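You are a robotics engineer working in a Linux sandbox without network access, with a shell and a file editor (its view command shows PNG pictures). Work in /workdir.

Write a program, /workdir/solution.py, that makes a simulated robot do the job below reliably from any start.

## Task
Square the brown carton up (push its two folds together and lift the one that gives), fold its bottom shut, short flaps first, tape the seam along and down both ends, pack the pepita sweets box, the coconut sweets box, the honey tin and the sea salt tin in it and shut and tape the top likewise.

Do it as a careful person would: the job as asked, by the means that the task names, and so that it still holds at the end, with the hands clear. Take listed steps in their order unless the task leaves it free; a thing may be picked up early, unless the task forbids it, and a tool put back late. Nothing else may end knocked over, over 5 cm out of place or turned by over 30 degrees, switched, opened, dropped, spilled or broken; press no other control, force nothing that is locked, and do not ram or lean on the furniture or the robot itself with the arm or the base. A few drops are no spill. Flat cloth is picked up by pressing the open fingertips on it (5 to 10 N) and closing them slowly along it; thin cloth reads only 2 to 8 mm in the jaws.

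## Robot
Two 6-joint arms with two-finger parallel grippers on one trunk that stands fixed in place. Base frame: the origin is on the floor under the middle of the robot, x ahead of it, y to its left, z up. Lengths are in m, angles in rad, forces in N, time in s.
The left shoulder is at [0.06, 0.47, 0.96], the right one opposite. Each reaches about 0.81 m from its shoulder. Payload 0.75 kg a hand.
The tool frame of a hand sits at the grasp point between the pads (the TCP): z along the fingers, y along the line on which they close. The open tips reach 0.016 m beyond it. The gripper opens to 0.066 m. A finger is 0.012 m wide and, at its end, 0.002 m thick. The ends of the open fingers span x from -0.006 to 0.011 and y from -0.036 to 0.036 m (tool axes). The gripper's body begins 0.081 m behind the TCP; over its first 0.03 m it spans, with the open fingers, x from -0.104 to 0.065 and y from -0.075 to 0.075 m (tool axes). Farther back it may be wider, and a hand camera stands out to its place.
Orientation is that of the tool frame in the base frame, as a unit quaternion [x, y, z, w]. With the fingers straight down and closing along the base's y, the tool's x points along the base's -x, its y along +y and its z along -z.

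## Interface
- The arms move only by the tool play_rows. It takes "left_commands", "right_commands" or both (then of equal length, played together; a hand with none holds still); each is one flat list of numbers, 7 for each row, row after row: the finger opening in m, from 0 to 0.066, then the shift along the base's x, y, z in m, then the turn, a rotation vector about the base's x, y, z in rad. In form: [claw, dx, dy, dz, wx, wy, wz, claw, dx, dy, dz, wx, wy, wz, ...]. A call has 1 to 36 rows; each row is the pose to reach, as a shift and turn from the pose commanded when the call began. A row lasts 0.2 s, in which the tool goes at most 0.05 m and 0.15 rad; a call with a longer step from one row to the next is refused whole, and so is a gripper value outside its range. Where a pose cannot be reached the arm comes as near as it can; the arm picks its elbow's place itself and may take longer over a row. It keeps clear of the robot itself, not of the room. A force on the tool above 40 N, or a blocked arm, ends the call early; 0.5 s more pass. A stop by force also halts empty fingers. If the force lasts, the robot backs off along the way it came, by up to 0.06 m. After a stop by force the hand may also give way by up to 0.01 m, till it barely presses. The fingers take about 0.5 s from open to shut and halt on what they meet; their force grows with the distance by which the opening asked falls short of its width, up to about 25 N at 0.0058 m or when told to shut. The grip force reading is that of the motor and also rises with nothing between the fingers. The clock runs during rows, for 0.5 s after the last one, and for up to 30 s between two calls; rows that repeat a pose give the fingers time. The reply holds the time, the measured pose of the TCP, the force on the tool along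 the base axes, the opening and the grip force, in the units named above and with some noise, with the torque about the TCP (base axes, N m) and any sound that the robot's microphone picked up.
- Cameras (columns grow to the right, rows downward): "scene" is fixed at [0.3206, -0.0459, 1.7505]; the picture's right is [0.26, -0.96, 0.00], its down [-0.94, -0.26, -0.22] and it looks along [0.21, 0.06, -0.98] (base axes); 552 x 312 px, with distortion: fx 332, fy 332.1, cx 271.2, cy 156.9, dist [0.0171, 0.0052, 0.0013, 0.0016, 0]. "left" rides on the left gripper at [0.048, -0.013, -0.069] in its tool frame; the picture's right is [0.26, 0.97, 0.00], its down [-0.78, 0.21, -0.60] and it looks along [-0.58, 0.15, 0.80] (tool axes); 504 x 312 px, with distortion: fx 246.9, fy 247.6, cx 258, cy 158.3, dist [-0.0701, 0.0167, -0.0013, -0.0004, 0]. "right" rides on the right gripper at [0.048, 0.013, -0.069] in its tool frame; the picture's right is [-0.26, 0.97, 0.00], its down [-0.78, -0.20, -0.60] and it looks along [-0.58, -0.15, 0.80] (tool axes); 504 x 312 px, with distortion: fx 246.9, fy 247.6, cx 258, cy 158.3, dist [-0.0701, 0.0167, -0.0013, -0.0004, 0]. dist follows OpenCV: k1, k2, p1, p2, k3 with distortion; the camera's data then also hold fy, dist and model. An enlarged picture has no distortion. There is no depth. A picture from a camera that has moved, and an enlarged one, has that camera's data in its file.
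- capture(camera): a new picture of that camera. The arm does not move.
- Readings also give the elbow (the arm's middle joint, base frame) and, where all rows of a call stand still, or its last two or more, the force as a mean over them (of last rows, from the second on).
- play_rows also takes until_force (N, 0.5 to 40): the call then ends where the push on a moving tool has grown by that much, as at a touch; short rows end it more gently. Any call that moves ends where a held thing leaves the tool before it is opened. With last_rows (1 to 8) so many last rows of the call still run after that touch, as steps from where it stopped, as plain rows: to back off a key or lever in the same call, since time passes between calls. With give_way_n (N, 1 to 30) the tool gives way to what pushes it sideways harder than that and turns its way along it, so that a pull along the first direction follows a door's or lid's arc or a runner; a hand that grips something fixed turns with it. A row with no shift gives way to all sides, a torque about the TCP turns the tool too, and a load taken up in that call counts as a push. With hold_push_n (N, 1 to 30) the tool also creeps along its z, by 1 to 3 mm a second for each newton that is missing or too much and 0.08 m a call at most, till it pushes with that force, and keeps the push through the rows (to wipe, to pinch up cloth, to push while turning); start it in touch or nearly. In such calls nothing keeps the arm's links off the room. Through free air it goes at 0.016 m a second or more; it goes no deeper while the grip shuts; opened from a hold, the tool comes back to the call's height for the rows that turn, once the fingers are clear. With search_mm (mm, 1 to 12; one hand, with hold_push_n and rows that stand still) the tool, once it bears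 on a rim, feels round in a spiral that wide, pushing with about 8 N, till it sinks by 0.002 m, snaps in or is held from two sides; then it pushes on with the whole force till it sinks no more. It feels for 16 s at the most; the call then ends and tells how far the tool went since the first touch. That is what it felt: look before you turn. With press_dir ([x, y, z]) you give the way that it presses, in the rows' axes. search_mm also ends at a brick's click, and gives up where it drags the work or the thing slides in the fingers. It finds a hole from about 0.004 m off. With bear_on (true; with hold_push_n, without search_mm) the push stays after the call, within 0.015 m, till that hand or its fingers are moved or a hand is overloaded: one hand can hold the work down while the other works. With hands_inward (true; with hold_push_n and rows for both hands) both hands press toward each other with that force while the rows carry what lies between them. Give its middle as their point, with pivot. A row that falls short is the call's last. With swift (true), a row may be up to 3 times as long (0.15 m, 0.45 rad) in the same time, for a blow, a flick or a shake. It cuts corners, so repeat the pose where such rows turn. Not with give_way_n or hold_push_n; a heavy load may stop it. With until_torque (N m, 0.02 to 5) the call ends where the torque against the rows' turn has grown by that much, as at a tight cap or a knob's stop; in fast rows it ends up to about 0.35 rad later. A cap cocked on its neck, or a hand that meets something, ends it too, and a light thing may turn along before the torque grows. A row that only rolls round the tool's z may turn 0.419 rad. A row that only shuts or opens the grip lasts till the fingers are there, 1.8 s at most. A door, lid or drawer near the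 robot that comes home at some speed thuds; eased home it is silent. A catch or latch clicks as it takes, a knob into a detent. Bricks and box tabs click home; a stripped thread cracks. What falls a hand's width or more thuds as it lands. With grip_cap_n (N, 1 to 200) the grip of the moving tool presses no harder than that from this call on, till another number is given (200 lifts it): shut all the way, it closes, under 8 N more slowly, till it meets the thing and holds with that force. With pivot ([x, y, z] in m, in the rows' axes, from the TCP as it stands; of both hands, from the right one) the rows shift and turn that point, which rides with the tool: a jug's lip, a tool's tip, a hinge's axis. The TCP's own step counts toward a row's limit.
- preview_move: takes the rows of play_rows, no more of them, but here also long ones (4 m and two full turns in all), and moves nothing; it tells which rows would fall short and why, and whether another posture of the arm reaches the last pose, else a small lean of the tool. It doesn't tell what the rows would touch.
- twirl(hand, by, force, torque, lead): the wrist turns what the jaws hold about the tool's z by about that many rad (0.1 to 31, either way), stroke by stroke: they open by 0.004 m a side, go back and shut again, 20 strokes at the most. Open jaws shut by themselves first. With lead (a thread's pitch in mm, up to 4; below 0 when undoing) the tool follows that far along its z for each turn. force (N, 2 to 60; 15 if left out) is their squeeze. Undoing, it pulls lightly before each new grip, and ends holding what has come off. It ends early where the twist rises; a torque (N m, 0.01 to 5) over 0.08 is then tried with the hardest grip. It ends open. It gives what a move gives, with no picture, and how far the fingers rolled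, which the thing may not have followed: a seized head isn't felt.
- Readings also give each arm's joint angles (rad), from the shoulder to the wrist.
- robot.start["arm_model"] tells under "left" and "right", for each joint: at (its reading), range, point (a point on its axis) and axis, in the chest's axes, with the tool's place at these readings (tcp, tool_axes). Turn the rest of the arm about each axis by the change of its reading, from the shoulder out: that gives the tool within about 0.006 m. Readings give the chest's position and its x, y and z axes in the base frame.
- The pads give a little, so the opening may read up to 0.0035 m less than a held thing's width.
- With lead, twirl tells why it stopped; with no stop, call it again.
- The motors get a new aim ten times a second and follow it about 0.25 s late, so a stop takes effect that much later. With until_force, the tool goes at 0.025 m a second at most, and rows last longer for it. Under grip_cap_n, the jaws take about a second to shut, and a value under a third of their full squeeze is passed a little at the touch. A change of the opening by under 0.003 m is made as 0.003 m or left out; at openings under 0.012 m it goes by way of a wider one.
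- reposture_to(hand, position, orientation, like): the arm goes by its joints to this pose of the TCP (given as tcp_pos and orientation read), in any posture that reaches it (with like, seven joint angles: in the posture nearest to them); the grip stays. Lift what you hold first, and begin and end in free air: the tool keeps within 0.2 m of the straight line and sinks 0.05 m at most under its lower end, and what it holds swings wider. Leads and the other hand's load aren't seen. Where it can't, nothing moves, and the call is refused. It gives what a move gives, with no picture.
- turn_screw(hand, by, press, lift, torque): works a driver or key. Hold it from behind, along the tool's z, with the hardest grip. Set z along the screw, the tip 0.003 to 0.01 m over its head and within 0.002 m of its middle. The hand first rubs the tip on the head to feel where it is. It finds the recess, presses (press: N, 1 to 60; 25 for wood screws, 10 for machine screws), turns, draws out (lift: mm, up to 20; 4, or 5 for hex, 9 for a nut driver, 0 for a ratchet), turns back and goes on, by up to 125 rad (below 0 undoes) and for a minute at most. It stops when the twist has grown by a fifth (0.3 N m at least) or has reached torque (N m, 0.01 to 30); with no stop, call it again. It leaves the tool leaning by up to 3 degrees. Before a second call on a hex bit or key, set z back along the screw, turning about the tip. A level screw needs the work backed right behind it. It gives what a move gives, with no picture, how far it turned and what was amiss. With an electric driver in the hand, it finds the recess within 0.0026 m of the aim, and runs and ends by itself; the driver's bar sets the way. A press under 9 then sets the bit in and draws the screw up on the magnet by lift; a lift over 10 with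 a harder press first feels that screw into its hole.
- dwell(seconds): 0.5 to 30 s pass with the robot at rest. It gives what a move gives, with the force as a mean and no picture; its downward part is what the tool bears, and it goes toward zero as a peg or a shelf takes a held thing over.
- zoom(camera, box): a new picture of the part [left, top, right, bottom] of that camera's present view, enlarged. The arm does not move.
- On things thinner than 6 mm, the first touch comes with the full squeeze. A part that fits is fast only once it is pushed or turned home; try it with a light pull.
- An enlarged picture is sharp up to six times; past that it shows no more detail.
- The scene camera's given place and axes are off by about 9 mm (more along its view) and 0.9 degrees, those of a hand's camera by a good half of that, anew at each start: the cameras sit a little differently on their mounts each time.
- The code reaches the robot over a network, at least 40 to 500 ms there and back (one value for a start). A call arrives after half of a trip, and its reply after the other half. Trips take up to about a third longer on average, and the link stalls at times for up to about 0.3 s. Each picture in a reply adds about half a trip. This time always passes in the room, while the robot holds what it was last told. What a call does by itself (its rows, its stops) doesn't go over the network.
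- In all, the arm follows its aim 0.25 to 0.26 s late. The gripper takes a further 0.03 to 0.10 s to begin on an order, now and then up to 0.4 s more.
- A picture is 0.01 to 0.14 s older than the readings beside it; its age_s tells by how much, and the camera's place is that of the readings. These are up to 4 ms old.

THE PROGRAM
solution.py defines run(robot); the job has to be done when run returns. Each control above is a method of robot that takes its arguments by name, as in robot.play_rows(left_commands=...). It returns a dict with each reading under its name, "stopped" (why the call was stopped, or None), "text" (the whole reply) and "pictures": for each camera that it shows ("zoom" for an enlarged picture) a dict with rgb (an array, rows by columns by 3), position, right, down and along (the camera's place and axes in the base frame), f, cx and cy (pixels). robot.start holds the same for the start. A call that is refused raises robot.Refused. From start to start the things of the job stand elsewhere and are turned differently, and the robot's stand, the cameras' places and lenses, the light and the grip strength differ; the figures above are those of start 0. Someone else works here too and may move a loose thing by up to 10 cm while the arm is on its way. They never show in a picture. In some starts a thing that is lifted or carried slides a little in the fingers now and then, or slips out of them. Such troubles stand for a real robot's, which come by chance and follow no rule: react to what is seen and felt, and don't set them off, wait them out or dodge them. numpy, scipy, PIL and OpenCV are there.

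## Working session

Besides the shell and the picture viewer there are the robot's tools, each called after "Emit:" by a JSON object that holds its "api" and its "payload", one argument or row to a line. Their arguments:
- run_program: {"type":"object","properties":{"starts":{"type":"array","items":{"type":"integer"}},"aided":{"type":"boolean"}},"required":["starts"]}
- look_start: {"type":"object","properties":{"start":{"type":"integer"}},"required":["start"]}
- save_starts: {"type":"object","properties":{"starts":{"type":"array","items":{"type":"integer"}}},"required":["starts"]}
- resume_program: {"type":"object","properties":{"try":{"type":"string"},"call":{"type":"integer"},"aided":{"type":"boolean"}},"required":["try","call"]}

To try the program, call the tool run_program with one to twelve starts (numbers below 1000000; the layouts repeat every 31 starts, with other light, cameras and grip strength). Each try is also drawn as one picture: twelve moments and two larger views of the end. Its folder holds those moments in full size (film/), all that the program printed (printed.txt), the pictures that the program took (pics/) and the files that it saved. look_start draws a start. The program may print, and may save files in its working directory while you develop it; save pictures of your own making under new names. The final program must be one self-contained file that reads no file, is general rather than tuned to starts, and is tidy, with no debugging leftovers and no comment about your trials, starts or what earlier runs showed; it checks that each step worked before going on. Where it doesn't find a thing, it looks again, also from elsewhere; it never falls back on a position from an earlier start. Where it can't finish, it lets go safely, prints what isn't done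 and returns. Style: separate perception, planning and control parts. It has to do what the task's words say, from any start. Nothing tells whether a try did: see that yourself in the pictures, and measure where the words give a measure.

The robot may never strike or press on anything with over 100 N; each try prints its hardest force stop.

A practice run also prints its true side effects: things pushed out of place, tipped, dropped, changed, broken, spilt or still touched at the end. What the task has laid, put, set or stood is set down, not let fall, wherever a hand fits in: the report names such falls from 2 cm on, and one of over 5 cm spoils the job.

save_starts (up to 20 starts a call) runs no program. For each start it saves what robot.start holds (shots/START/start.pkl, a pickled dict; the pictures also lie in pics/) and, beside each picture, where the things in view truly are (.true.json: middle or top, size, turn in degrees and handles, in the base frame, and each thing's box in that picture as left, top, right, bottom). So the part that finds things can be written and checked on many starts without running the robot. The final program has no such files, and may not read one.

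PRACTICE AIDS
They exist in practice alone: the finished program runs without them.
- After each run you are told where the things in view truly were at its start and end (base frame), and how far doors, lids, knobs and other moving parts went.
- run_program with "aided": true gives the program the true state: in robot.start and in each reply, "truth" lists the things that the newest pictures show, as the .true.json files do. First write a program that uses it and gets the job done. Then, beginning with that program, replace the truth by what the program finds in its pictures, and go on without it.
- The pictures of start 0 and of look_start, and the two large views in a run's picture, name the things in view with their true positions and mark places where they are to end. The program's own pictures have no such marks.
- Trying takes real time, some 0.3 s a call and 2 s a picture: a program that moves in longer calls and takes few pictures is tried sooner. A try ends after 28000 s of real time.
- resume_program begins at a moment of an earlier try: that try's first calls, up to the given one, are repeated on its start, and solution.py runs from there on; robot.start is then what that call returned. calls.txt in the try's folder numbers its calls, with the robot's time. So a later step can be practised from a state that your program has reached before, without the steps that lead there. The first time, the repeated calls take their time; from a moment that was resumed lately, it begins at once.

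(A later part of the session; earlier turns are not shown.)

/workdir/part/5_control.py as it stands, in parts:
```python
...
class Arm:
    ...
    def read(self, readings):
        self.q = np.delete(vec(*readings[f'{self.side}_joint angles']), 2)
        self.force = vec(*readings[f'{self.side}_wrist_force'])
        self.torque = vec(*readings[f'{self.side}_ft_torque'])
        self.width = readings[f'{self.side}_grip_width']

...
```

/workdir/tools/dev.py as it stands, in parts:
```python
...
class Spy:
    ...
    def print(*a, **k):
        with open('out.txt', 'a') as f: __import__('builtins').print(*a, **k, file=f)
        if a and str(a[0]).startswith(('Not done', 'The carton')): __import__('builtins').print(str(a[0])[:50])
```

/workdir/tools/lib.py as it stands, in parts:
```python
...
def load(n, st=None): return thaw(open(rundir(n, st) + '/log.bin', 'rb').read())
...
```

View /tmp/mont.png

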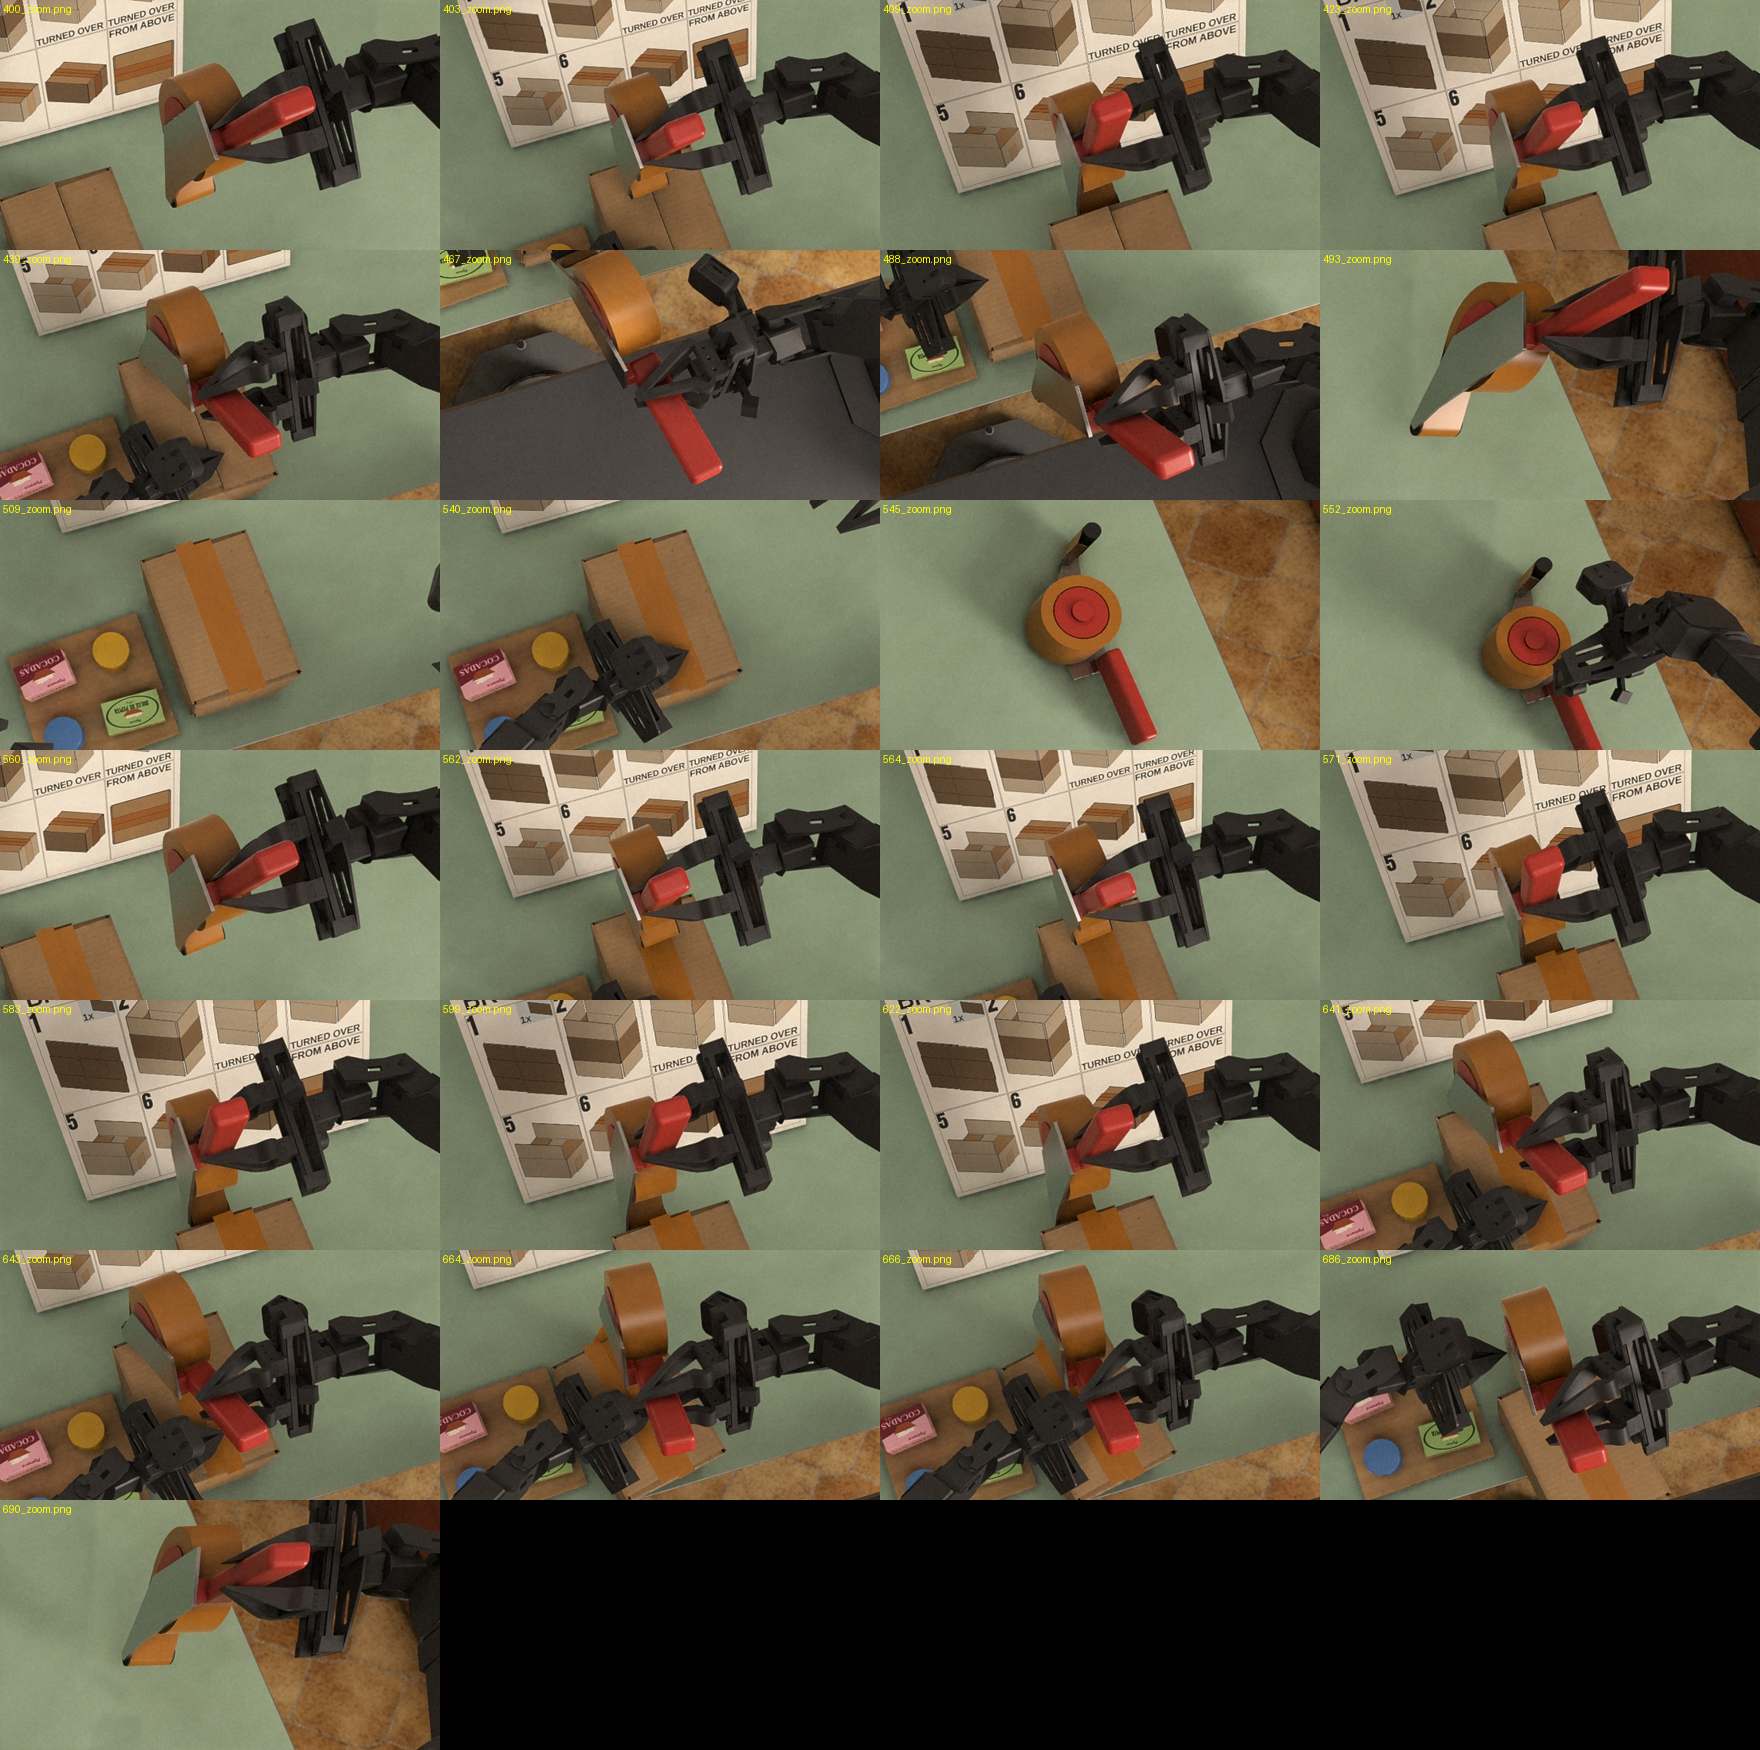

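```bash
cd /workdir; sed -n '/^def given_way/,/^def gun_slide/p;/^def bare_spots/,/^$/p' part/2_shapes.py
```

```text
def bare_spots(carton, views):
    """At how many of the spots along the upper seam and down its ends the card is seen to bear no tape."""
    spots = [(vec(x, 0, HALF_HIGH + 0.002), Z) for x in np.linspace(-0.091, 0.091, 31)]
    spots += [(vec(end * (HALF_LONG + 0.002), 0, HALF_HIGH - down), end * X) for end in (1, -1) for down in (0.02, 0.03)]
    bare = 0
    for spot, outward in spots:
        points = moved(carton.pose @ carton.shear, spot + np.outer((-0.04, -0.011, 0.011, 0.04), Y))
        contrasts = []
        for view in views:
            if view.sees(points).all() and unit(view.eye - points[1]) @ carton.pose[:3, :3] @ outward > 0.25:
                red, _, blue = np.log(sampled(view.smooth, view.pixels(points[None]))[0] + 0.02).T
                contrasts.append(np.abs((red - blue)[1:3] - (red - blue)[::3]).min())
        bare += bool(contrasts) and max(contrasts) < 0.15
    return bare

def given_way(swivel, tilt, *slide):
    """How the tape gun's pose changes as it gives in the fingers."""
    return IN_FINGERS @ shift(*slide) @ about_y(swivel) @ about_z(tilt) @ inverse(IN_FINGERS)


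def covered(row_sums, pixels):
    """The sum of an image over the pixels' convex hull, from the image's running sums along its rows."""
    hull = cv2.convexHull(pixels.astype(np.float32))
    sides = np.roll(hull, -1, 0) - hull
    return sampled(row_sums, hull + sides * np.linspace(0.0125, 0.9875, 40)[:, None]).mean(1) @ sides[:, 0, 1]


def gun_give(view, gun, slides=(0,)):
    """The numbers for given_way that put the held tape gun's handle and roll on their colours in the picture.

    They are sought from each of the given slides along the handle.
    """
    red, tape, hand = map(view.colour, ('red', 'tape', 'black'))
    scores = red - 0.5 + 0.35 * hand * (1 - red), 0.2 * (tape - 0.5 + 0.5 * np.maximum(hand, red) * (1 - tape))
    pixel_area = (1000 * length(place_of(gun) - view.eye) / view.focal[0]) ** 2
    row_sums = np.cumsum(np.float32(pixel_area) * np.array(scores), 2)
    row_sums[:, [0, -1]] = 0
    handle, roll = (moved(pose, solid.corners) for solid, pose in TAPE_GUN[1::2])
    handle[:, 0] = np.minimum(handle[:, 0], IN_FINGERS[0, 3] - 0.01)
    spread = vec(12, 2.5, 0.004 + max(slides) / 3, 0.002, 0.002)

    def misfit(scaled):
        pose = gun @ given_way(*scaled * spread)
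        return 8 * scaled @ scaled - sum(covered(sums, view.pixels(moved(pose, corners)))
                                         for sums, corners in zip(row_sums, (handle, roll)))

    starts = np.array(list(itertools.product(range(-14, 35, 2), (0, -4, -8), slides, [0], [0]))) / spread
    start = min(starts, key=misfit)
    best = minimize(misfit, start, method='Nelder-Mead', options={
        'initial_simplex': np.vstack([start, start + np.diag([0.15, 0.7, 0.7, 0.7, 0.7])]), 'xatol': 0.02, 'fatol': 0.3})
    return best.x * spread if best.fun < -100 else None


def gun_slide(view, gun):
```

```bash
cd /workdir && for f in runs/08[3-9]_*/out.txt runs/09[0-4]_*/out.txt; do grep -a -h "flat [0-9]" $f | sed "s/.*flat /$(echo $f | cut -d/ -f2): /" | cut -c1-420; done | head -50
```

```text
084_start10: 24.0 [sw4.2 -1 [2 0 0]] [sw5.0 -2 [ 1 -1  0]] 4.8/13 5.1/16r 5.3/16r | [sw6.8 -3 [3 0 3]] 8.3/3r 8.5/8r 9.0/8r | 8.9/10 8.4/10r 8.6/11r 8.8/11r | [sw5.0 0 [4 0 4]] 5.2/-5Sr 5.8/-9 5.3/-10 [sw6.8 -3 [10 -1  3]] 6.4/-8 6.1/-9r | 5.9/-10 5.0/-12S 406 SETBACK the strip of tape is not whole attempt:1976>seal:2374>tape_seam:2247
084_start10: 24.0 [sw4.6 -1 [2 0 0]] [sw4.6 -1 [1 0 0]] [sw5.3 -2 [ 1 -1  0]] 4.7/12 5.2/16rr 4.9/16 FS[sw7.7 -1 [2 0 2]] 5.3/14r 5.8/15 | [sw10.3 -4 [7 0 4]] FS8.6/7 8.4/8r 8.4/8r | 8.8/9 8.5/10r 9.0/11r 8.4/11r | [sw11.0 -1 [13  0  3]] 5.3/-4 5.3/-9Sr 5.6/-10 [sw10.8 -0 [16  0  2]] 5.6/-10 5.6/-11 | 5.2/-13 3.2/-16S 584 SETBACK the strip of tape is not whole attempt:1976>seal:2374>tape_seam:2247
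084_start10: 24.0 [sw4.4 -1 [ 0  0 -1]] [sw4.4 -1 [1 0 0]] [sw5.6 -2 [ 1 -1  0]] 4.8/13 5.2/16r 3.1/16r | [sw6.8 -4 [3 0 3]] 8.1/2r 8.3/9r 8.2/9r | 8.1/10 8.6/10 [sw2.7 -3 [2 0 3]] 8.7/7r 8.6/8r 8.3/8r 8.1/8r | [sw2.1 -0 [ 4 -1  4]] 5.1/-4Sr 5.1/-6 5.4/-9r | 5.4/-11 1.8/-16S 740 SETBACK the roller does not bear on the carton attempt:1976>seal:2374>tape_seam:2239>use_gun:2270>lay_tape:2300>cut>press
084_start10: 24.0 [sw4.9 -1 [ 0  0 -1]] [sw4.8 -1 [2 0 0]] [sw5.5 -2 [ 1 -2  0]] 4.7/13 5.1/14r 5.3/15r | [sw7.8 -4 [2 0 2]] 8.4/5r 8.4/5r 8.5/6r | 8.3/9 8.2/10r 8.9/10r 8.5/11r | [sw5.4 0 [3 0 3]] [sw5.5 1 [3 0 3]] 5.1/-7 5.5/-8r 5.2/-11r | 5.4/-12 2.5/-16S 884 SETBACK the roller does not bear on the carton attempt:1976>seal:2374>tape_seam:2239>use_gun:2270>lay_tape:2300>cut>press
084_start10: 24.0 [sw4.7 -1 [1 0 0]] [sw4.9 -1 [ 0 -1  0]] [sw5.5 -2 [ 1 -2  0]] 4.8/14 5.2/15r 5.3/16r | [sw7.5 -4 [3 0 4]] 8.3/4r 8.3/6r 8.2/7r | 8.5/9 8.8/10r 8.1/10r 8.2/10r | [sw7.8 -1 [ 6 -1  3]] 6.1/-6Sr 5.2/-7 5.2/-9 [sw9.4 -2 [11  0  2]] 6.4/-10 5.6/-10r | 5.2/-11 3.6/-16S 1053 SETBACK the strip of tape is not whole attempt:1976>seal:2374>tape_seam:2247
084_start16: 24.0 [sw1.0 0 [0 0 1]] [sw3.0 -2 [ 3 -3  0]] 6.2/4r 5.5/5r 5.3/5r | [sw1.7 -1 [0 0 2]] 9.2/3r 9.2/4r 8.2/6r | 8.2/6 8.4/6r 8.1/6r 8.5/7r | [sw-1.9 0 [-3  0  0]] -0.2/-13rr 359 SETBACK the roller does not bear on the carton attempt:1976>seal:2374>tape_seam:2239>use_gun:2270>lay_tape:2299>roll>press
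084_start16: 24.0 [sw1.4 -1 [0 0 2]] [sw2.9 -2 [ 2 -3  0]] 6.1/4 6.5/6r 5.7/6r | [sw2.6 -1 [0 1 2]] 9.3/1r 8.1/1r 8.5/2r | 9.0/4 9.0/4r 8.8/4r 8.2/4r | [sw1.3 0 [0 0 0]] 5.9/-0r 5.4/-2r 5.2/-3r | 5.1/-4 4.9/-6S m33 bare 0 506 t798 shut and tap carton [ 0.439 -0.092  0.85 ] yaw 1.6 sk 3 fl [89 80 90 85] | true [ 0.442 -0.013  0.851] -177.0 LW=87 RBF=92
084_start16: 34.0 [sw-0.5 -2 [-1 -2  2]] [sw2.2 -2 [ 4 -3  1]] 5.6/3r 5.1/3r 5.5/3r | [sw1.5 -1 [0 0 2]] 8.1/2r 8.6/4rr 8.3/5r | 9.1/6 8.2/6r 8.3/6r 8.8/6r | [sw1.7 -3 [0 0 0]] -0.7/-9 1017 SETBACK the roller does not bear on the carton attempt:1976>seal:2374>tape_seam:2239>use_gun:2270>lay_tape:2299>roll>press
084_start16: 24.0 [sw0.4 -1 [ 0 -1  2]] [sw3.4 -2 [ 4 -3  1]] 5.5/4rSr 6.0/5r 5.3/5r | [sw3.5 -2 [0 0 2]] 9.0/2r 10.5/6r 9.1/6r | 10.2/7 8.6/7r 8.5/7r 8.2/7r | [sw3.8 -3 [1 0 2]] 0.4/-16rS 1138 SETBACK the roller does not bear on the carton attempt:1976>seal:2374>tape_seam:2239>use_gun:2270>lay_tape:2299>roll>press
084_start16: 24.0 [sw-1.6 -1 [-1 -2  1]] [sw0.5 -2 [ 3 -3  1]] 5.6/4rSr 5.6/5r 6.3/6r | [sw0.4 1 [0 0 2]] 9.8/1r 8.6/3rr 8.3/4r | 10.7/5 8.4/5r 8.6/5r 8.4/5r | [sw0.5 -0 [0 0 1]] 5.1/-1r 5.1/-2 6.7/-3 [sw-6.7 -8 [-2  1  3]] [sw-8.2 1 [0 0 3]] [sw-6.0 -4 [-3  0  2]] 5.9/0 6.3/0r | 6.5/-1r 5.1/-1SrS m34 bare 0 1290 t1965 shut and tap carton [ 0.491 -0.108  0.784] yaw -12.5 sk -3 fl [89 79 87 76] | true [ 0.506 -0.029  
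084_start17: 24.0 [sw0.2 -1 [2 1 1]] [sw1.2 -2 [ 3 -1  2]] 5.5/4r 6.4/5r 5.3/5r | 347 SETBACK stopped in row 1 (right hand): the held thing left the tool; the commanded pose is now the measured one attempt:1976>seal:2374>tape_seam:2239>use_gun:2270>lay_tape:2293>line_up>fly>move
084_start9: 24.0 [sw3.0 -1 [0 1 0]] [sw3.5 -1 [0 0 1]] 4.6/14 4.8/16r 4.6/16r | [sw6.2 -1 [ 4  0 -1]] 8.2/6r 8.6/8r 8.5/9r | 8.1/10 9.1/12r 8.3/12r 8.2/12r | [sw4.9 -0 [7 1 0]] 4.4/-9r 5.7/-10r 5.6/-12r | 5.1/-13 4.9/-15S 452 SETBACK stopped in row 13 (right hand): the held thing left the tool; the commanded pose is now the measured one attempt:1976>seal:2374>tape_seam:2239>use_gun:2277>put_gun_down:2282>bear_gun:231
085_start10: 24.0 [sw7.2 -1 [2 0 1]] [sw8.1 -1 [2 0 0]] [sw9.0 -3 [ 3 -2  1]] 5.1/15 5.1/16r 5.2/16r | [sw13.3 -4 [4 0 2]] 8.0/8r 8.1/9r 8.7/10r | 8.0/10 8.2/11 [sw12.2 -3 [4 0 2]] 6.4/8 8.5/10r 8.1/10Sr 8.5/10r | lag -0 [sw9.8 -3 [6 0 4]] 5.3/-3r 5.7/-4 5.3/-5r | 4.8/-6 4.9/-12S 408 SETBACK the strip of tape is not whole tape_seam:2258
086_start16: 24.0 [sw1.1 -1 [ 0 -1  1]] [sw3.1 -2 [ 2 -3  0]] 5.6/4 5.8/5r 6.3/5r | [sw2.4 -1 [0 1 2]] 8.8/1r 8.6/2r 9.2/3rr | 8.9/4 8.6/4r 9.1/4r 8.9/4r | lag -10 [sw-0.6 -1 [2 0 1]] 5.1/-1r 6.2/-5r 5.2/-6 [sw-5.7 -0 [-1  0  1]] [sw-4.0 -0 [-1  0  2]] 6.6/-5 6.0/-6 [sw-6.9 -0 [-1  0  1]] 7.1/-4 6.6/-6 | 6.3/-6 5.2/-7S 396 SETBACK the strip of tape is not whole tape_seam:2258
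089_start10: 24.0 [sw4.5 -1 [1 0 0]] [sw5.3 -2 [ 1 -1  1]] 4.9/12 5.1/15r 5.3/16r | [sw7.1 -4 [3 0 3]] 8.3/4r 8.5/8r 8.2/9r | 8.4/9 8.6/10r 8.0/10r 8.7/11r | [sw3.7 0 [2 0 4]] [sw3.7 -1 [2 0 3]] 5.7/-7 5.7/-8r 5.3/-8r | 4.9/-10 4.7/-12S slide 9 385 SETBACK the tape gun is not to be seen in the hand attempt:2055>seal:2482>tape_seam:2341>use_gun:2379>put_gun_down:2387>slide:2384>gun_slide>gun_give
089_start10: 34.0 [sw4.4 -1 [1 0 0]] [sw5.3 -2 [ 1 -1  0]] 4.9/12r 5.2/15Sr 5.7/16r | [sw8.5 -4 [3 0 3]] 8.3/6r 8.1/12r 8.8/13rr | 8.2/13 8.1/14r 8.1/14r 8.1/14r | 918 SETBACK the right hand cannot reach attempt:2055>seal:2482>tape_seam:2341>use_gun:2372>lay_tape:2405>line_up>fly>move>postures_along
089_start10: 34.0 [sw7.8 -1 [2 0 1]] [sw8.6 -1 [1 0 0]] 
089_start16: 24.0 [sw2.0 -2 [ 0 -1  2]] [sw3.5 -2 [ 3 -3  0]] 5.6/3 5.5/4r 6.7/5r | [sw2.8 -1 [0 0 3]] 9.1/1r 8.8/2r 8.4/3rr | 9.7/4 8.1/4r 8.3/5r 8.4/5r | [sw-1.0 0 [1 0 1]] 5.5/-2rr 5.9/-3 5.5/-4r | 5.3/-5 4.9/-6S slide 0 384 SETBACK the tape gun is not to be seen in the hand attempt:2055>seal:2482>tape_seam:2341>use_gun:2379>put_gun_down:2387>slide:2384>gun_slide>gun_give
089_start16: 30.0 [sw-1.2 -2 [-1 -4  1]] [sw0.7 -2 [ 2 -3  2]] 5.3/1rSr 5.9/3r 5.8/3r | [sw0.7 -1 [0 0 2]] 8.5/1r 8.1/3rr 9.0/5r | 9.5/6 8.5/6r 8.6/6r 9.1/6r | [sw1.1 -2 [-2  1  2]] 5.2/0r 5.6/-1 5.6/-1r | 5.2/-2Sr 4.8/-4S slide 1 916 SETBACK the tape gun is not to be seen in the hand attempt:2055>seal:2482>tape_seam:2341>use_gun:2379>put_gun_down:2387>slide:2384>gun_slide>gun_give
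089_start19: 24.0 [sw3.2 -1 [1 0 1]] [sw5.7 -1 [ 2 -1  1]] 4.8/12 5.1/13r 5.3/14r | [sw7.7 -4 [2 0 3]] 8.1/8r 9.2/9r 8.6/9r | 8.6/10 8.4/10r 8.1/10r 8.1/11r | [sw7.6 0 [5 1 2]] 5.7/-7 5.4/-8 [sw2.2 -3 [9 0 4]] [sw2.0 -1 [5 0 4]] 5.9/-7r 5.7/-8r 5.5/-9r | 5.4/-11 4.7/-12S slide 15 446 SETBACK the tape gun is not to be seen in the hand attempt:2055>seal:2482>tape_seam:2341>use_gun:2379>put_gun_down:2387>slide:2384>gun_
089_start19: 24.0 [sw10.2 -2 [3 0 3]] [sw10.4 -2 [ 2 -1  2]] [sw13.8 -2 [ 3 -2  0]] 4.9/12r 5.2/14Sr 5.7/15r | [sw20.1 -4 [6 1 3]] [sw20.4 -3 [6 0 3]] 8.2/8r 8.5/9 8.0/9 [sw21.4 -4 [7 1 2]] 8.4/10r 8.7/12 | 8.0/12 8.7/13 [sw23.2 -4 [9 0 2]] 7.8/13r 8.9/13 8.6/13 [sw25.3 -5 [9 1 3]] 8.4/13r 9.1/14 1005 SETBACK the right hand cannot reach attempt:2055>seal:2482>tape_seam:2341>use_gun:2372>lay_tape:2403>roll>press>move>
089_start19: 24.0 [sw1.3 -2 [ 3  0 -1]] [sw2.0 -2 [ 2 -3  0]] 5.2/9r 5.1/11r 5.8/12r | [sw6.1 -2 [0 0 1]] 8.4/5r 8.8/7r 9.2/7r | 8.7/8 9.4/12r 8.8/12r 8.7/12r | [sw7.6 -2 [4 0 1]] 5.8/-7r 6.2/-8 5.4/-9 [sw0.7 -2 [4 0 2]] [sw0.9 -2 [3 0 3]] 5.7/-6 5.8/-10rr | 5.5/-10 4.9/-14S slide 5 1169 SETBACK the tape gun is not to be seen in the hand attempt:2055>seal:2482>tape_seam:2341>use_gun:2379>put_gun_down:2387>slide:2384>
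089_start39: 24.0 [sw4.4 -0 [0 0 0]] [sw4.6 -2 [ 3 -2  0]] 5.2/11 5.5/14rr 5.7/14r | [sw9.5 -2 [3 0 2]] 8.5/4r 8.5/5r 8.4/6r | 8.6/7 8.4/7r 8.9/7r 8.4/7r | [sw7.9 -0 [7 0 2]] 5.2/-4r 5.3/-5 5.4/-8r | 4.8/-9 4.8/-13S slide 15 388 SETBACK the tape gun is not to be seen in the hand attempt:2055>seal:2482>tape_seam:2341>use_gun:2379>put_gun_down:2387>slide:2384>gun_slide>gun_give
089_start39: 24.0 [sw4.5 -1 [2 0 1]] [sw5.0 -1 [4 0 3]] 4.9/10r 5.3/11SrSr 5.7/13r | [sw8.7 -2 [ 5 -1  3]] 8.4/4r 8.5/5r 8.6/5r | 8.5/6 9.0/7r 8.1/7r 8.2/7r | 913 SETBACK the right hand cannot reach attempt:2055>seal:2482>tape_seam:2341>use_gun:2372>lay_tape:2405>line_up>fly>move>postures_along
089_start39: 24.0 [sw6.1 -1 [2 0 1]] [sw5.5 -1 [ 3 -1  1]] [sw6.8 -1 [ 4 -1  2]] 5.0/11r 5.6/15SrSrr 5.2/15 [sw14.9 -1 [ 3 -1  1]] FS[sw13.7 -1 [ 6 -1  2]] 5.4/13rr 5.6/14r | [sw19.7 -2 [ 7 -1  3]] [sw15.3 -1 [10 -2  4]] [sw19.0 -2 [ 8 -2  3]] 9.0/6r 8.9/6r 9.1/7r | 8.5/8 8.2/8r 8.2/8r 8.4/8r | 1049 SETBACK the right hand cannot reach attempt:2055>seal:2482>tape_seam:2341>use_gun:2372>lay_tape:2405>line_up>fly>move>p
089_start39: 24.0 [sw5.6 -1 [ 1 -1  1]] [sw5.0 -1 [ 2 -1  1]] [sw6.5 -1 [ 2 -1  1]] 5.0/11rSr 5.2/14Srr 5.6/14r | [sw11.7 -2 [ 4 -1  2]] [sw10.0 -2 [ 5 -2  3]] 6.9/7r 8.0/9r 8.1/9r | 9.2/10 8.0/10r 8.6/10r 8.4/10r | 1172 SETBACK the right hand cannot reach attempt:2055>seal:2482>tape_seam:2341>use_gun:2372>lay_tape:2405>line_up>fly>move>postures_along
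089_start39: 24.0 [sw5.7 -1 [1 0 0]] [sw5.1 -1 [ 1 -1  1]] [sw6.3 -1 [ 3 -1  1]] 5.0/11r 5.2/12SrSrr 5.3/13r | [sw11.5 -2 [ 3 -1  2]] [sw10.2 -2 [ 4 -2  3]] 8.2/4r 8.8/5r 8.9/6r | 8.2/7 9.0/9r 9.0/9r 8.4/9r | 1294 SETBACK the right hand cannot reach attempt:2055>seal:2482>tape_seam:2341>use_gun:2372>lay_tape:2405>line_up>fly>move>postures_along
089_start39: 24.0 [sw5.6 -1 [-1  0  0]] [sw4.3 -0 [0 1 0]] [sw4.9 -1 [ 0 -1  0]] 5.1/12rSrSrSrSr 5.6/16Srr 5.2/16r | [sw9.3 -5 [3 0 1]] [sw8.0 -5 [ 4 -1  2]] 8.5/13rr 8.6/13r 8.7/13r | 8.2/13 8.4/13r 8.3/13r 8.8/13r | 1420 SETBACK the right hand cannot reach attempt:2055>seal:2482>tape_seam:2341>use_gun:2372>lay_tape:2405>line_up>fly>move>postures_along
090_start10: 24.0 [sw3.9 -1 [ 0 -1  0]] [sw5.1 -2 [ 2 -1  1]] 4.9/13 5.1/14r 5.4/15 FS[sw6.4 -1 [ 2 -2  2]] 4.9/14r 5.6/15 | [sw9.1 -4 [7 0 3]] 8.3/7Sr 8.7/8r 8.8/8r | 8.6/9 8.8/12r 8.5/12 [sw5.5 -3 [11 -1  4]] 8.5/7r 8.9/10r 8.0/10r | [sw3.1 -1 [13  0  5]] 5.6/-5Srr 5.4/-7r 5.3/-8r | 4.9/-9 5.0/-13S slide 20 418 SETBACK the tape gun is not to be seen in the hand attempt:2066>seal:2494>tape_seam:2352>use_gun:2390>put
090_start10: 24.0 [sw5.9 -1 [ 1 -1  1]] [sw6.2 -1 [ 1 -1  0]] [sw7.6 -2 [ 3 -2  1]] 4.9/13 4.7/16r 5.2/16r | [sw8.2 -4 [3 0 3]] 8.1/5r 8.1/6r 8.6/8r | 8.2/11 8.5/12r 8.3/12r 8.9/14r | [sw6.0 -1 [4 1 4]] 5.7/-9r 5.9/-10r 5.7/-11r | 5.2/-12 4.9/-15S slide 10 573 SETBACK the tape gun is not to be seen in the hand attempt:2066>seal:2494>tape_seam:2352>use_gun:2390>put_gun_down:2398>slide:2395>gun_slide>gun_give
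090_start10: 24.0 [sw6.5 -1 [ 0 -1  1]] [sw7.0 -1 [ 1 -1  0]] [sw8.5 -2 [ 2 -3  1]] 4.9/13r 5.1/16Sr 5.1/16r | [sw10.9 -4 [3 0 3]] 8.4/9r 8.1/9r 8.5/10r | 8.1/11 9.1/13r 8.4/13r 8.6/13r | [sw11.1 -2 [6 0 3]] 5.7/-5 5.9/-6 [sw4.8 -0 [ 8 -1  5]] [sw5.3 -2 [ 8 -1  5]] 6.3/-9r 6.2/-10 5.8/-11r | 5.3/-12r 5.0/-15S slide 14 1168 SETBACK the tape gun is not to be seen in the hand attempt:2066>seal:2494>tape_seam:2352>use_gu
090_start33: 24.0 [sw2.1 -1 [-3  0  2]] [sw4.1 -1 [-1 -1  3]] 5.8/2 6.3/4r 5.3/5r | [sw3.0 -1 [-1  2  3]] 9.3/1r 9.8/1r 8.6/2r | 9.7/2 9.2/4r 9.1/4r 8.7/4r | [sw1.4 -0 [-1  2  4]] 5.3/0r 5.5/-1 5.7/-2r | 5.7/-3 5.1/-4S slide 0 440 SETBACK the tape gun is not to be seen in the hand attempt:2066>seal:2494>tape_seam:2352>use_gun:2390>put_gun_down:2398>slide:2395>gun_slide>gun_give
090_start33: 24.0 [sw2.3 -0 [-3  0  2]] [sw3.0 -1 [-1 -1  2]] 5.8/3r 6.1/5Sr 5.5/5r | [sw5.6 -0 [0 1 2]] 9.5/2r 9.4/3r 8.5/3r | 9.3/4 8.1/4r 8.7/4r 8.4/4r | [sw3.8 0 [0 1 4]] 5.4/-1r 5.7/-1 5.5/-2r | 5.6/-3Sr 5.2/-6S slide 0 996 SETBACK the tape gun is not to be seen in the hand attempt:2066>seal:2494>tape_seam:2352>use_gun:2390>put_gun_down:2398>slide:2395>gun_slide>gun_give
090_start39: 24.0 [sw3.7 -1 [2 0 1]] [sw4.1 -1 [ 4 -1  2]] 5.1/11 5.3/13r 5.5/13r | [sw6.5 -1 [1 0 2]] 8.2/2r 8.0/3r 8.8/4r | 8.6/5 8.5/5r 8.4/5r 8.9/6r | [sw5.0 -1 [6 0 2]] 5.3/-3r 5.4/-4 5.2/-8r | 5.1/-9 4.9/-12S slide 15 385 SETBACK the tape gun is not to be seen in the hand attempt:2066>seal:2494>tape_seam:2352>use_gun:2390>put_gun_down:2398>slide:2395>gun_slide>gun_give
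090_start39: 24.0 [sw4.0 -0 [ 2 -1  1]] [sw4.7 -1 [ 3 -1  2]] 4.5/11rSrSr 5.4/15SrSr 5.8/15r | [sw9.0 -2 [ 3 -1  3]] 8.0/4r 8.9/5r 8.9/6r | 8.4/7 8.1/7r 8.1/7r 8.1/7r | [sw7.6 -1 [ 8 -2  4]] 5.6/-5rr 5.6/-5r 5.1/-6r | 5.0/-8Sr 5.3/-14S slide 19 961 SETBACK the tape gun is not to be seen in the hand attempt:2066>seal:2494>tape_seam:2352>use_gun:2390>put_gun_down:2398>slide:2395>gun_slide>gun_give
090_start48: 24.0 [sw0.1 2 [0 1 2]] [sw1.5 -1 [ 1 -2  1]] 5.3/3r 5.8/4r 5.4/4r | [sw0.8 2 [0 1 1]] 9.8/1r 8.1/1r 8.0/1r | 9.4/2 8.7/2r 8.7/2r 8.6/2r | [sw-0.1 0 [-1  0  1]] 5.5/-3rr 5.2/-4 6.1/-5r | 5.3/-6 4.9/-8S slide 4 411 SETBACK the tape gun is not to be seen in the hand attempt:2066>seal:2494>tape_seam:2352>use_gun:2390>put_gun_down:2398>slide:2395>gun_slide>gun_give
090_start48: 24.0 [sw-0.9 -1 [ 1 -1  1]] [sw2.2 -2 [ 0 -1  1]] 5.8/5r 5.2/5r 5.9/6r | [sw3.2 1 [1 1 1]] 8.9/1r 8.7/3r 8.3/3r | 8.8/4 8.6/5r 8.5/5r 8.3/5r | [sw2.2 -0 [0 1 2]] 5.6/-1r 5.4/-3 6.0/-3 [sw-6.4 -0 [-1  1  4]] [sw-6.8 1 [-1  1  5]] 6.0/-2r 5.8/-3 | 5.7/-5rSr 5.0/-6S slide 4 
093_start20: 24.0 [sw1.5 -2 [ 1 -2  1]] 
093_start21: 24.0 [sw-0.4 -1 [0 0 1]] 
093_start22: 24.0 [sw5.8 -1 [-2  0  2]] [sw6.0 -1 [-2 -1  2]] 
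093_start23: 24.0 [sw0.7 -2 [ 1 -2  0]] [sw1.9 -1 [ 2 -1  0]] 5.2/8r 5.2/8r 5.6/9r | 
094_start22: 24.0 [sw3.3 -1 [-2  1  2]] [sw4.6 -1 [-1  0  1]] 5.4/10 5.2/11r 5.3/11r | [sw5.3 -1 [4 2 2]] 8.6/1r 9.0/5rr 8.6/5r | 8.8/5 9.2/6r 8.7/6r 8.5/6r | [sw4.9 -1 [3 1 4]] 5.6/-2r 5.4/-4 5.2/-6r | 5.9/-7 5.4/-10S slide 6 
094_start23: 24.0 [sw0.3 -2 [ 1 -2  2]] [sw1.4 -1 [ 2 -1  2]] 6.0/3r 5.9/4r 5.5/4r | [sw0.3 2 [-1  0  2]] 8.1/1r 8.2/1r 8.8/2r | 8.7/2 8.1/2r 8.0/2r 8.0/2r | [sw0.6 -3 [ 0 -1  2]] [sw0.7 -2 [0 0 2]] 5.2/-2rr 6.4/-4r 7.2/-4r | 6.6/-5 5.4/-5S slide 4 
```

```bash
cd /workdir && cat tools/gundetail.py; cat tools/lib.py | head -60
```

```text
#!/usr/bin/env python3
"""gundetail RUN/START LO HI"""
__name__='x'; exec(open('/workdir/tools/nearwall.py').read())
log,marks=load(*map(int,sys.argv[1].split('/'))); lo,hi=map(int,sys.argv[2:4])
for t in track(log):
    if not lo<=t['n']<=hi: continue
    F=thaw(marks[max(m for m in marks if m<=t['n'])])[0].carton.pose; e=t['e']
    goal,hand=e['arms']['right'][:2]; R=lambda G:((place_of(inverse(F)@G@ROLLER)-HALF_HIGH*Z)*1e3).round().astype(int)
    into=hand[:3,:3].T; tq=(into@vec(*e['right_ft_torque'])-np.cross(GUN_BALANCE,into@(-9.81*GUN_MASS*Z)))
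    rot=np.degrees(turn_of(inverse(goal)@hand))
    print(*' '.join(map(str,(t['n'],'true',R(t['G']),'rigid',R(hand@inverse(ON_HANDLE)),'goal',R(goal@inverse(ON_HANDLE)),'lag',(F[:3,:3].T@place_of(hand-goal)*1e3).round().astype(int),rot.round(1),'tl %.1f sw %.1f p%.0f'%(t['tl'],t['sw'],t['pitch']),'push',t['push'].round().astype(int)[::2],'f',(F[:3,:3].T@e['right_wrist_force']).round().astype(int),'tq %.2f'%tq[2],t['heard']))).replace('[ ','[').split())
import glob, json, pickle, os, sys, time
for _f in sorted(glob.glob('/workdir/part/*.py')):
    exec(compile(open(_f).read(), _f, 'exec'))
np.set_printoptions(precision=4, suppress=True, linewidth=200)
def rundir(n, st=None): return glob.glob('/workdir/runs/%03d_%s' % (n, '*' if st is None else 'start%d' % st))[0]
def save(path, ims, cols=3):
    h, w = max(i.shape[0] for i in ims), max(i.shape[1] for i in ims)
    ims = [np.pad(i, [(0, h - i.shape[0]), (0, w - i.shape[1]), (0, 0)]) for i in ims]
    ims += [ims[0] * 0] * (-len(ims) % cols)
    cv2.imwrite(path, np.vstack([np.hstack(ims[i:i + cols]) for i in range(0, len(ims), cols)])[:, :, ::-1])
def overlay(view, shape, im=None, k=1):
    im = cv2.resize(view.rgb, None, fx=k, fy=k, interpolation=cv2.INTER_CUBIC) if im is None else im
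    used, _, ev = edge_evidence(shape, view, 0.006)
    P = np.vstack([moved(p, s.edges[:, 0]) for s, p in shape])[used]
    for (u, v), e in zip((view.pixels(P) + 0.5) * k - 0.5, ev[:, 25:36].max(1, initial=0)):
        cv2.circle(im, (int(u * 16), int(v * 16)), 12, (0, 255, 255) if e > 0.25 else (255, 0, 255), -1, cv2.LINE_AA, 4)
    return im
import io, zlib
class _U(pickle.Unpickler):
    def persistent_load(self, k): return globals().get(k)
def thaw(b): return _U(io.BytesIO(zlib.decompress(b))).load()
def load(n, st=None): return thaw(open(rundir(n, st) + '/log.bin', 'rb').read())
def views(n, st=None, lo=0, hi=9999):
    """{call: View}"""
    out = {}; es = [e for e in load(n, st)[0] if 'view' in e]
    fs = sorted(glob.glob(rundir(n, st) + '/pics/*.png'), key=lambda f: int(os.path.basename(f).split('_')[0]))[-len(es):]
    for e, f in zip(es, fs):
        if lo <= e['n'] <= hi:
            v = out[e['n']] = e['view']; v.rgb = cv2.imread(f)[:, :, ::-1].copy(); v.smooth = cv2.GaussianBlur(v.rgb.astype(np.float32) / 255, (0, 0), 0.7); v.entry = e
    return out
def job_at(n, st, call=None):
    marks = load(n, st)[1]; return thaw(marks[call or max(marks)])[0]
```

```bash
cd /workdir && cat tools/nearwall.py | head -30; python3 - <<'EOF'
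exec(open('/workdir/tools/lib.py').read())
log,marks=load(90,10)
print([(e['n'],e['tags']) for e in log if e.get('tags') and ('hoisted' in e['tags'] or 'shut' in e['tags'])])
EOF
```

```text
#!/usr/bin/env python3
"""nearwall RUN/START...: the roller round the near corner, relative to the near wall and the top"""
exec(open('/workdir/tools/lib.py').read())
from scipy.optimize import least_squares
def track(log):
    T = {}; out = []
    for e in log:
        now = {t['name'].replace('brown carton ', ''): t for t in e.get('truth', [])}; T.update(now)
        if 'view' in e or 'red tape gun' not in now or 'lay_tape' not in e['where']: continue
        c, g = T['brown carton'], T['red tape gun']; lw = T['left wall']['now']
        C = upright(*c['centre'], c['yaw']); s = 1 if abs(c['yaw']) > 90 else -1
        C = upright(*place_of(C @ shift(x=.072 * math.cos(math.radians(lw)) * SK, y=.072 * s)), wrapped(c['yaw'], 180))
        goal, hand, push, o = e['arms']['right']; G0 = hand @ inverse(ON_HANDLE)
        def G(v): return at(vec(*g['centre']) - place_of(G0)) @ G0 @ about_y(v[0]) @ about_z(v[1])
        v = least_squares(lambda v: moved(G(v), [(-.0935, -.018, 0)])[0] - g['handles'][0], [0, 0]).x
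        r = (place_of(inverse(C) @ G(v) @ ROLLER) - HALF_HIGH * Z) * 1e3
        ax = (inverse(C) @ G(v))[:3, 0]
        out.append(dict(n=e['n'], r=r, sw=v[0], tl=v[1], pitch=np.degrees(np.arctan2(-ax[2], ax[0])), push=C[:3, :3].T @ push, heard=e.get('heard') or '', e=e, C=C, G=G(v), hand=hand))
    return out
SK = -1
if __name__ == '__main__':
  for a in sys.argv[1:]:
    tr = track(load(*map(int, a.split('/')))[0]); i = 0
    while i < len(tr) - 1:
        if tr[i]['push'][2] < -3 and tr[i]['r'][0] < -65 and not tr[i + 1]['push'].any():
            j = i + 1
            while j < len(tr) and tr[j]['push'][0] < 3 and j < i + 14: j += 1
            k = j
            while k < len(tr) and tr[k]['push'][0] > 3 and tr[k]['pitch'] < 48: k += 1
            on = [t['r'][0] for t in tr[j:k] if t['r'][2] < -8]
[(277, ['shut']), (315, ['hoisted']), (453, ['shut']), (481, ['hoisted']), (1044, ['shut']), (1073, ['hoisted'])]
```

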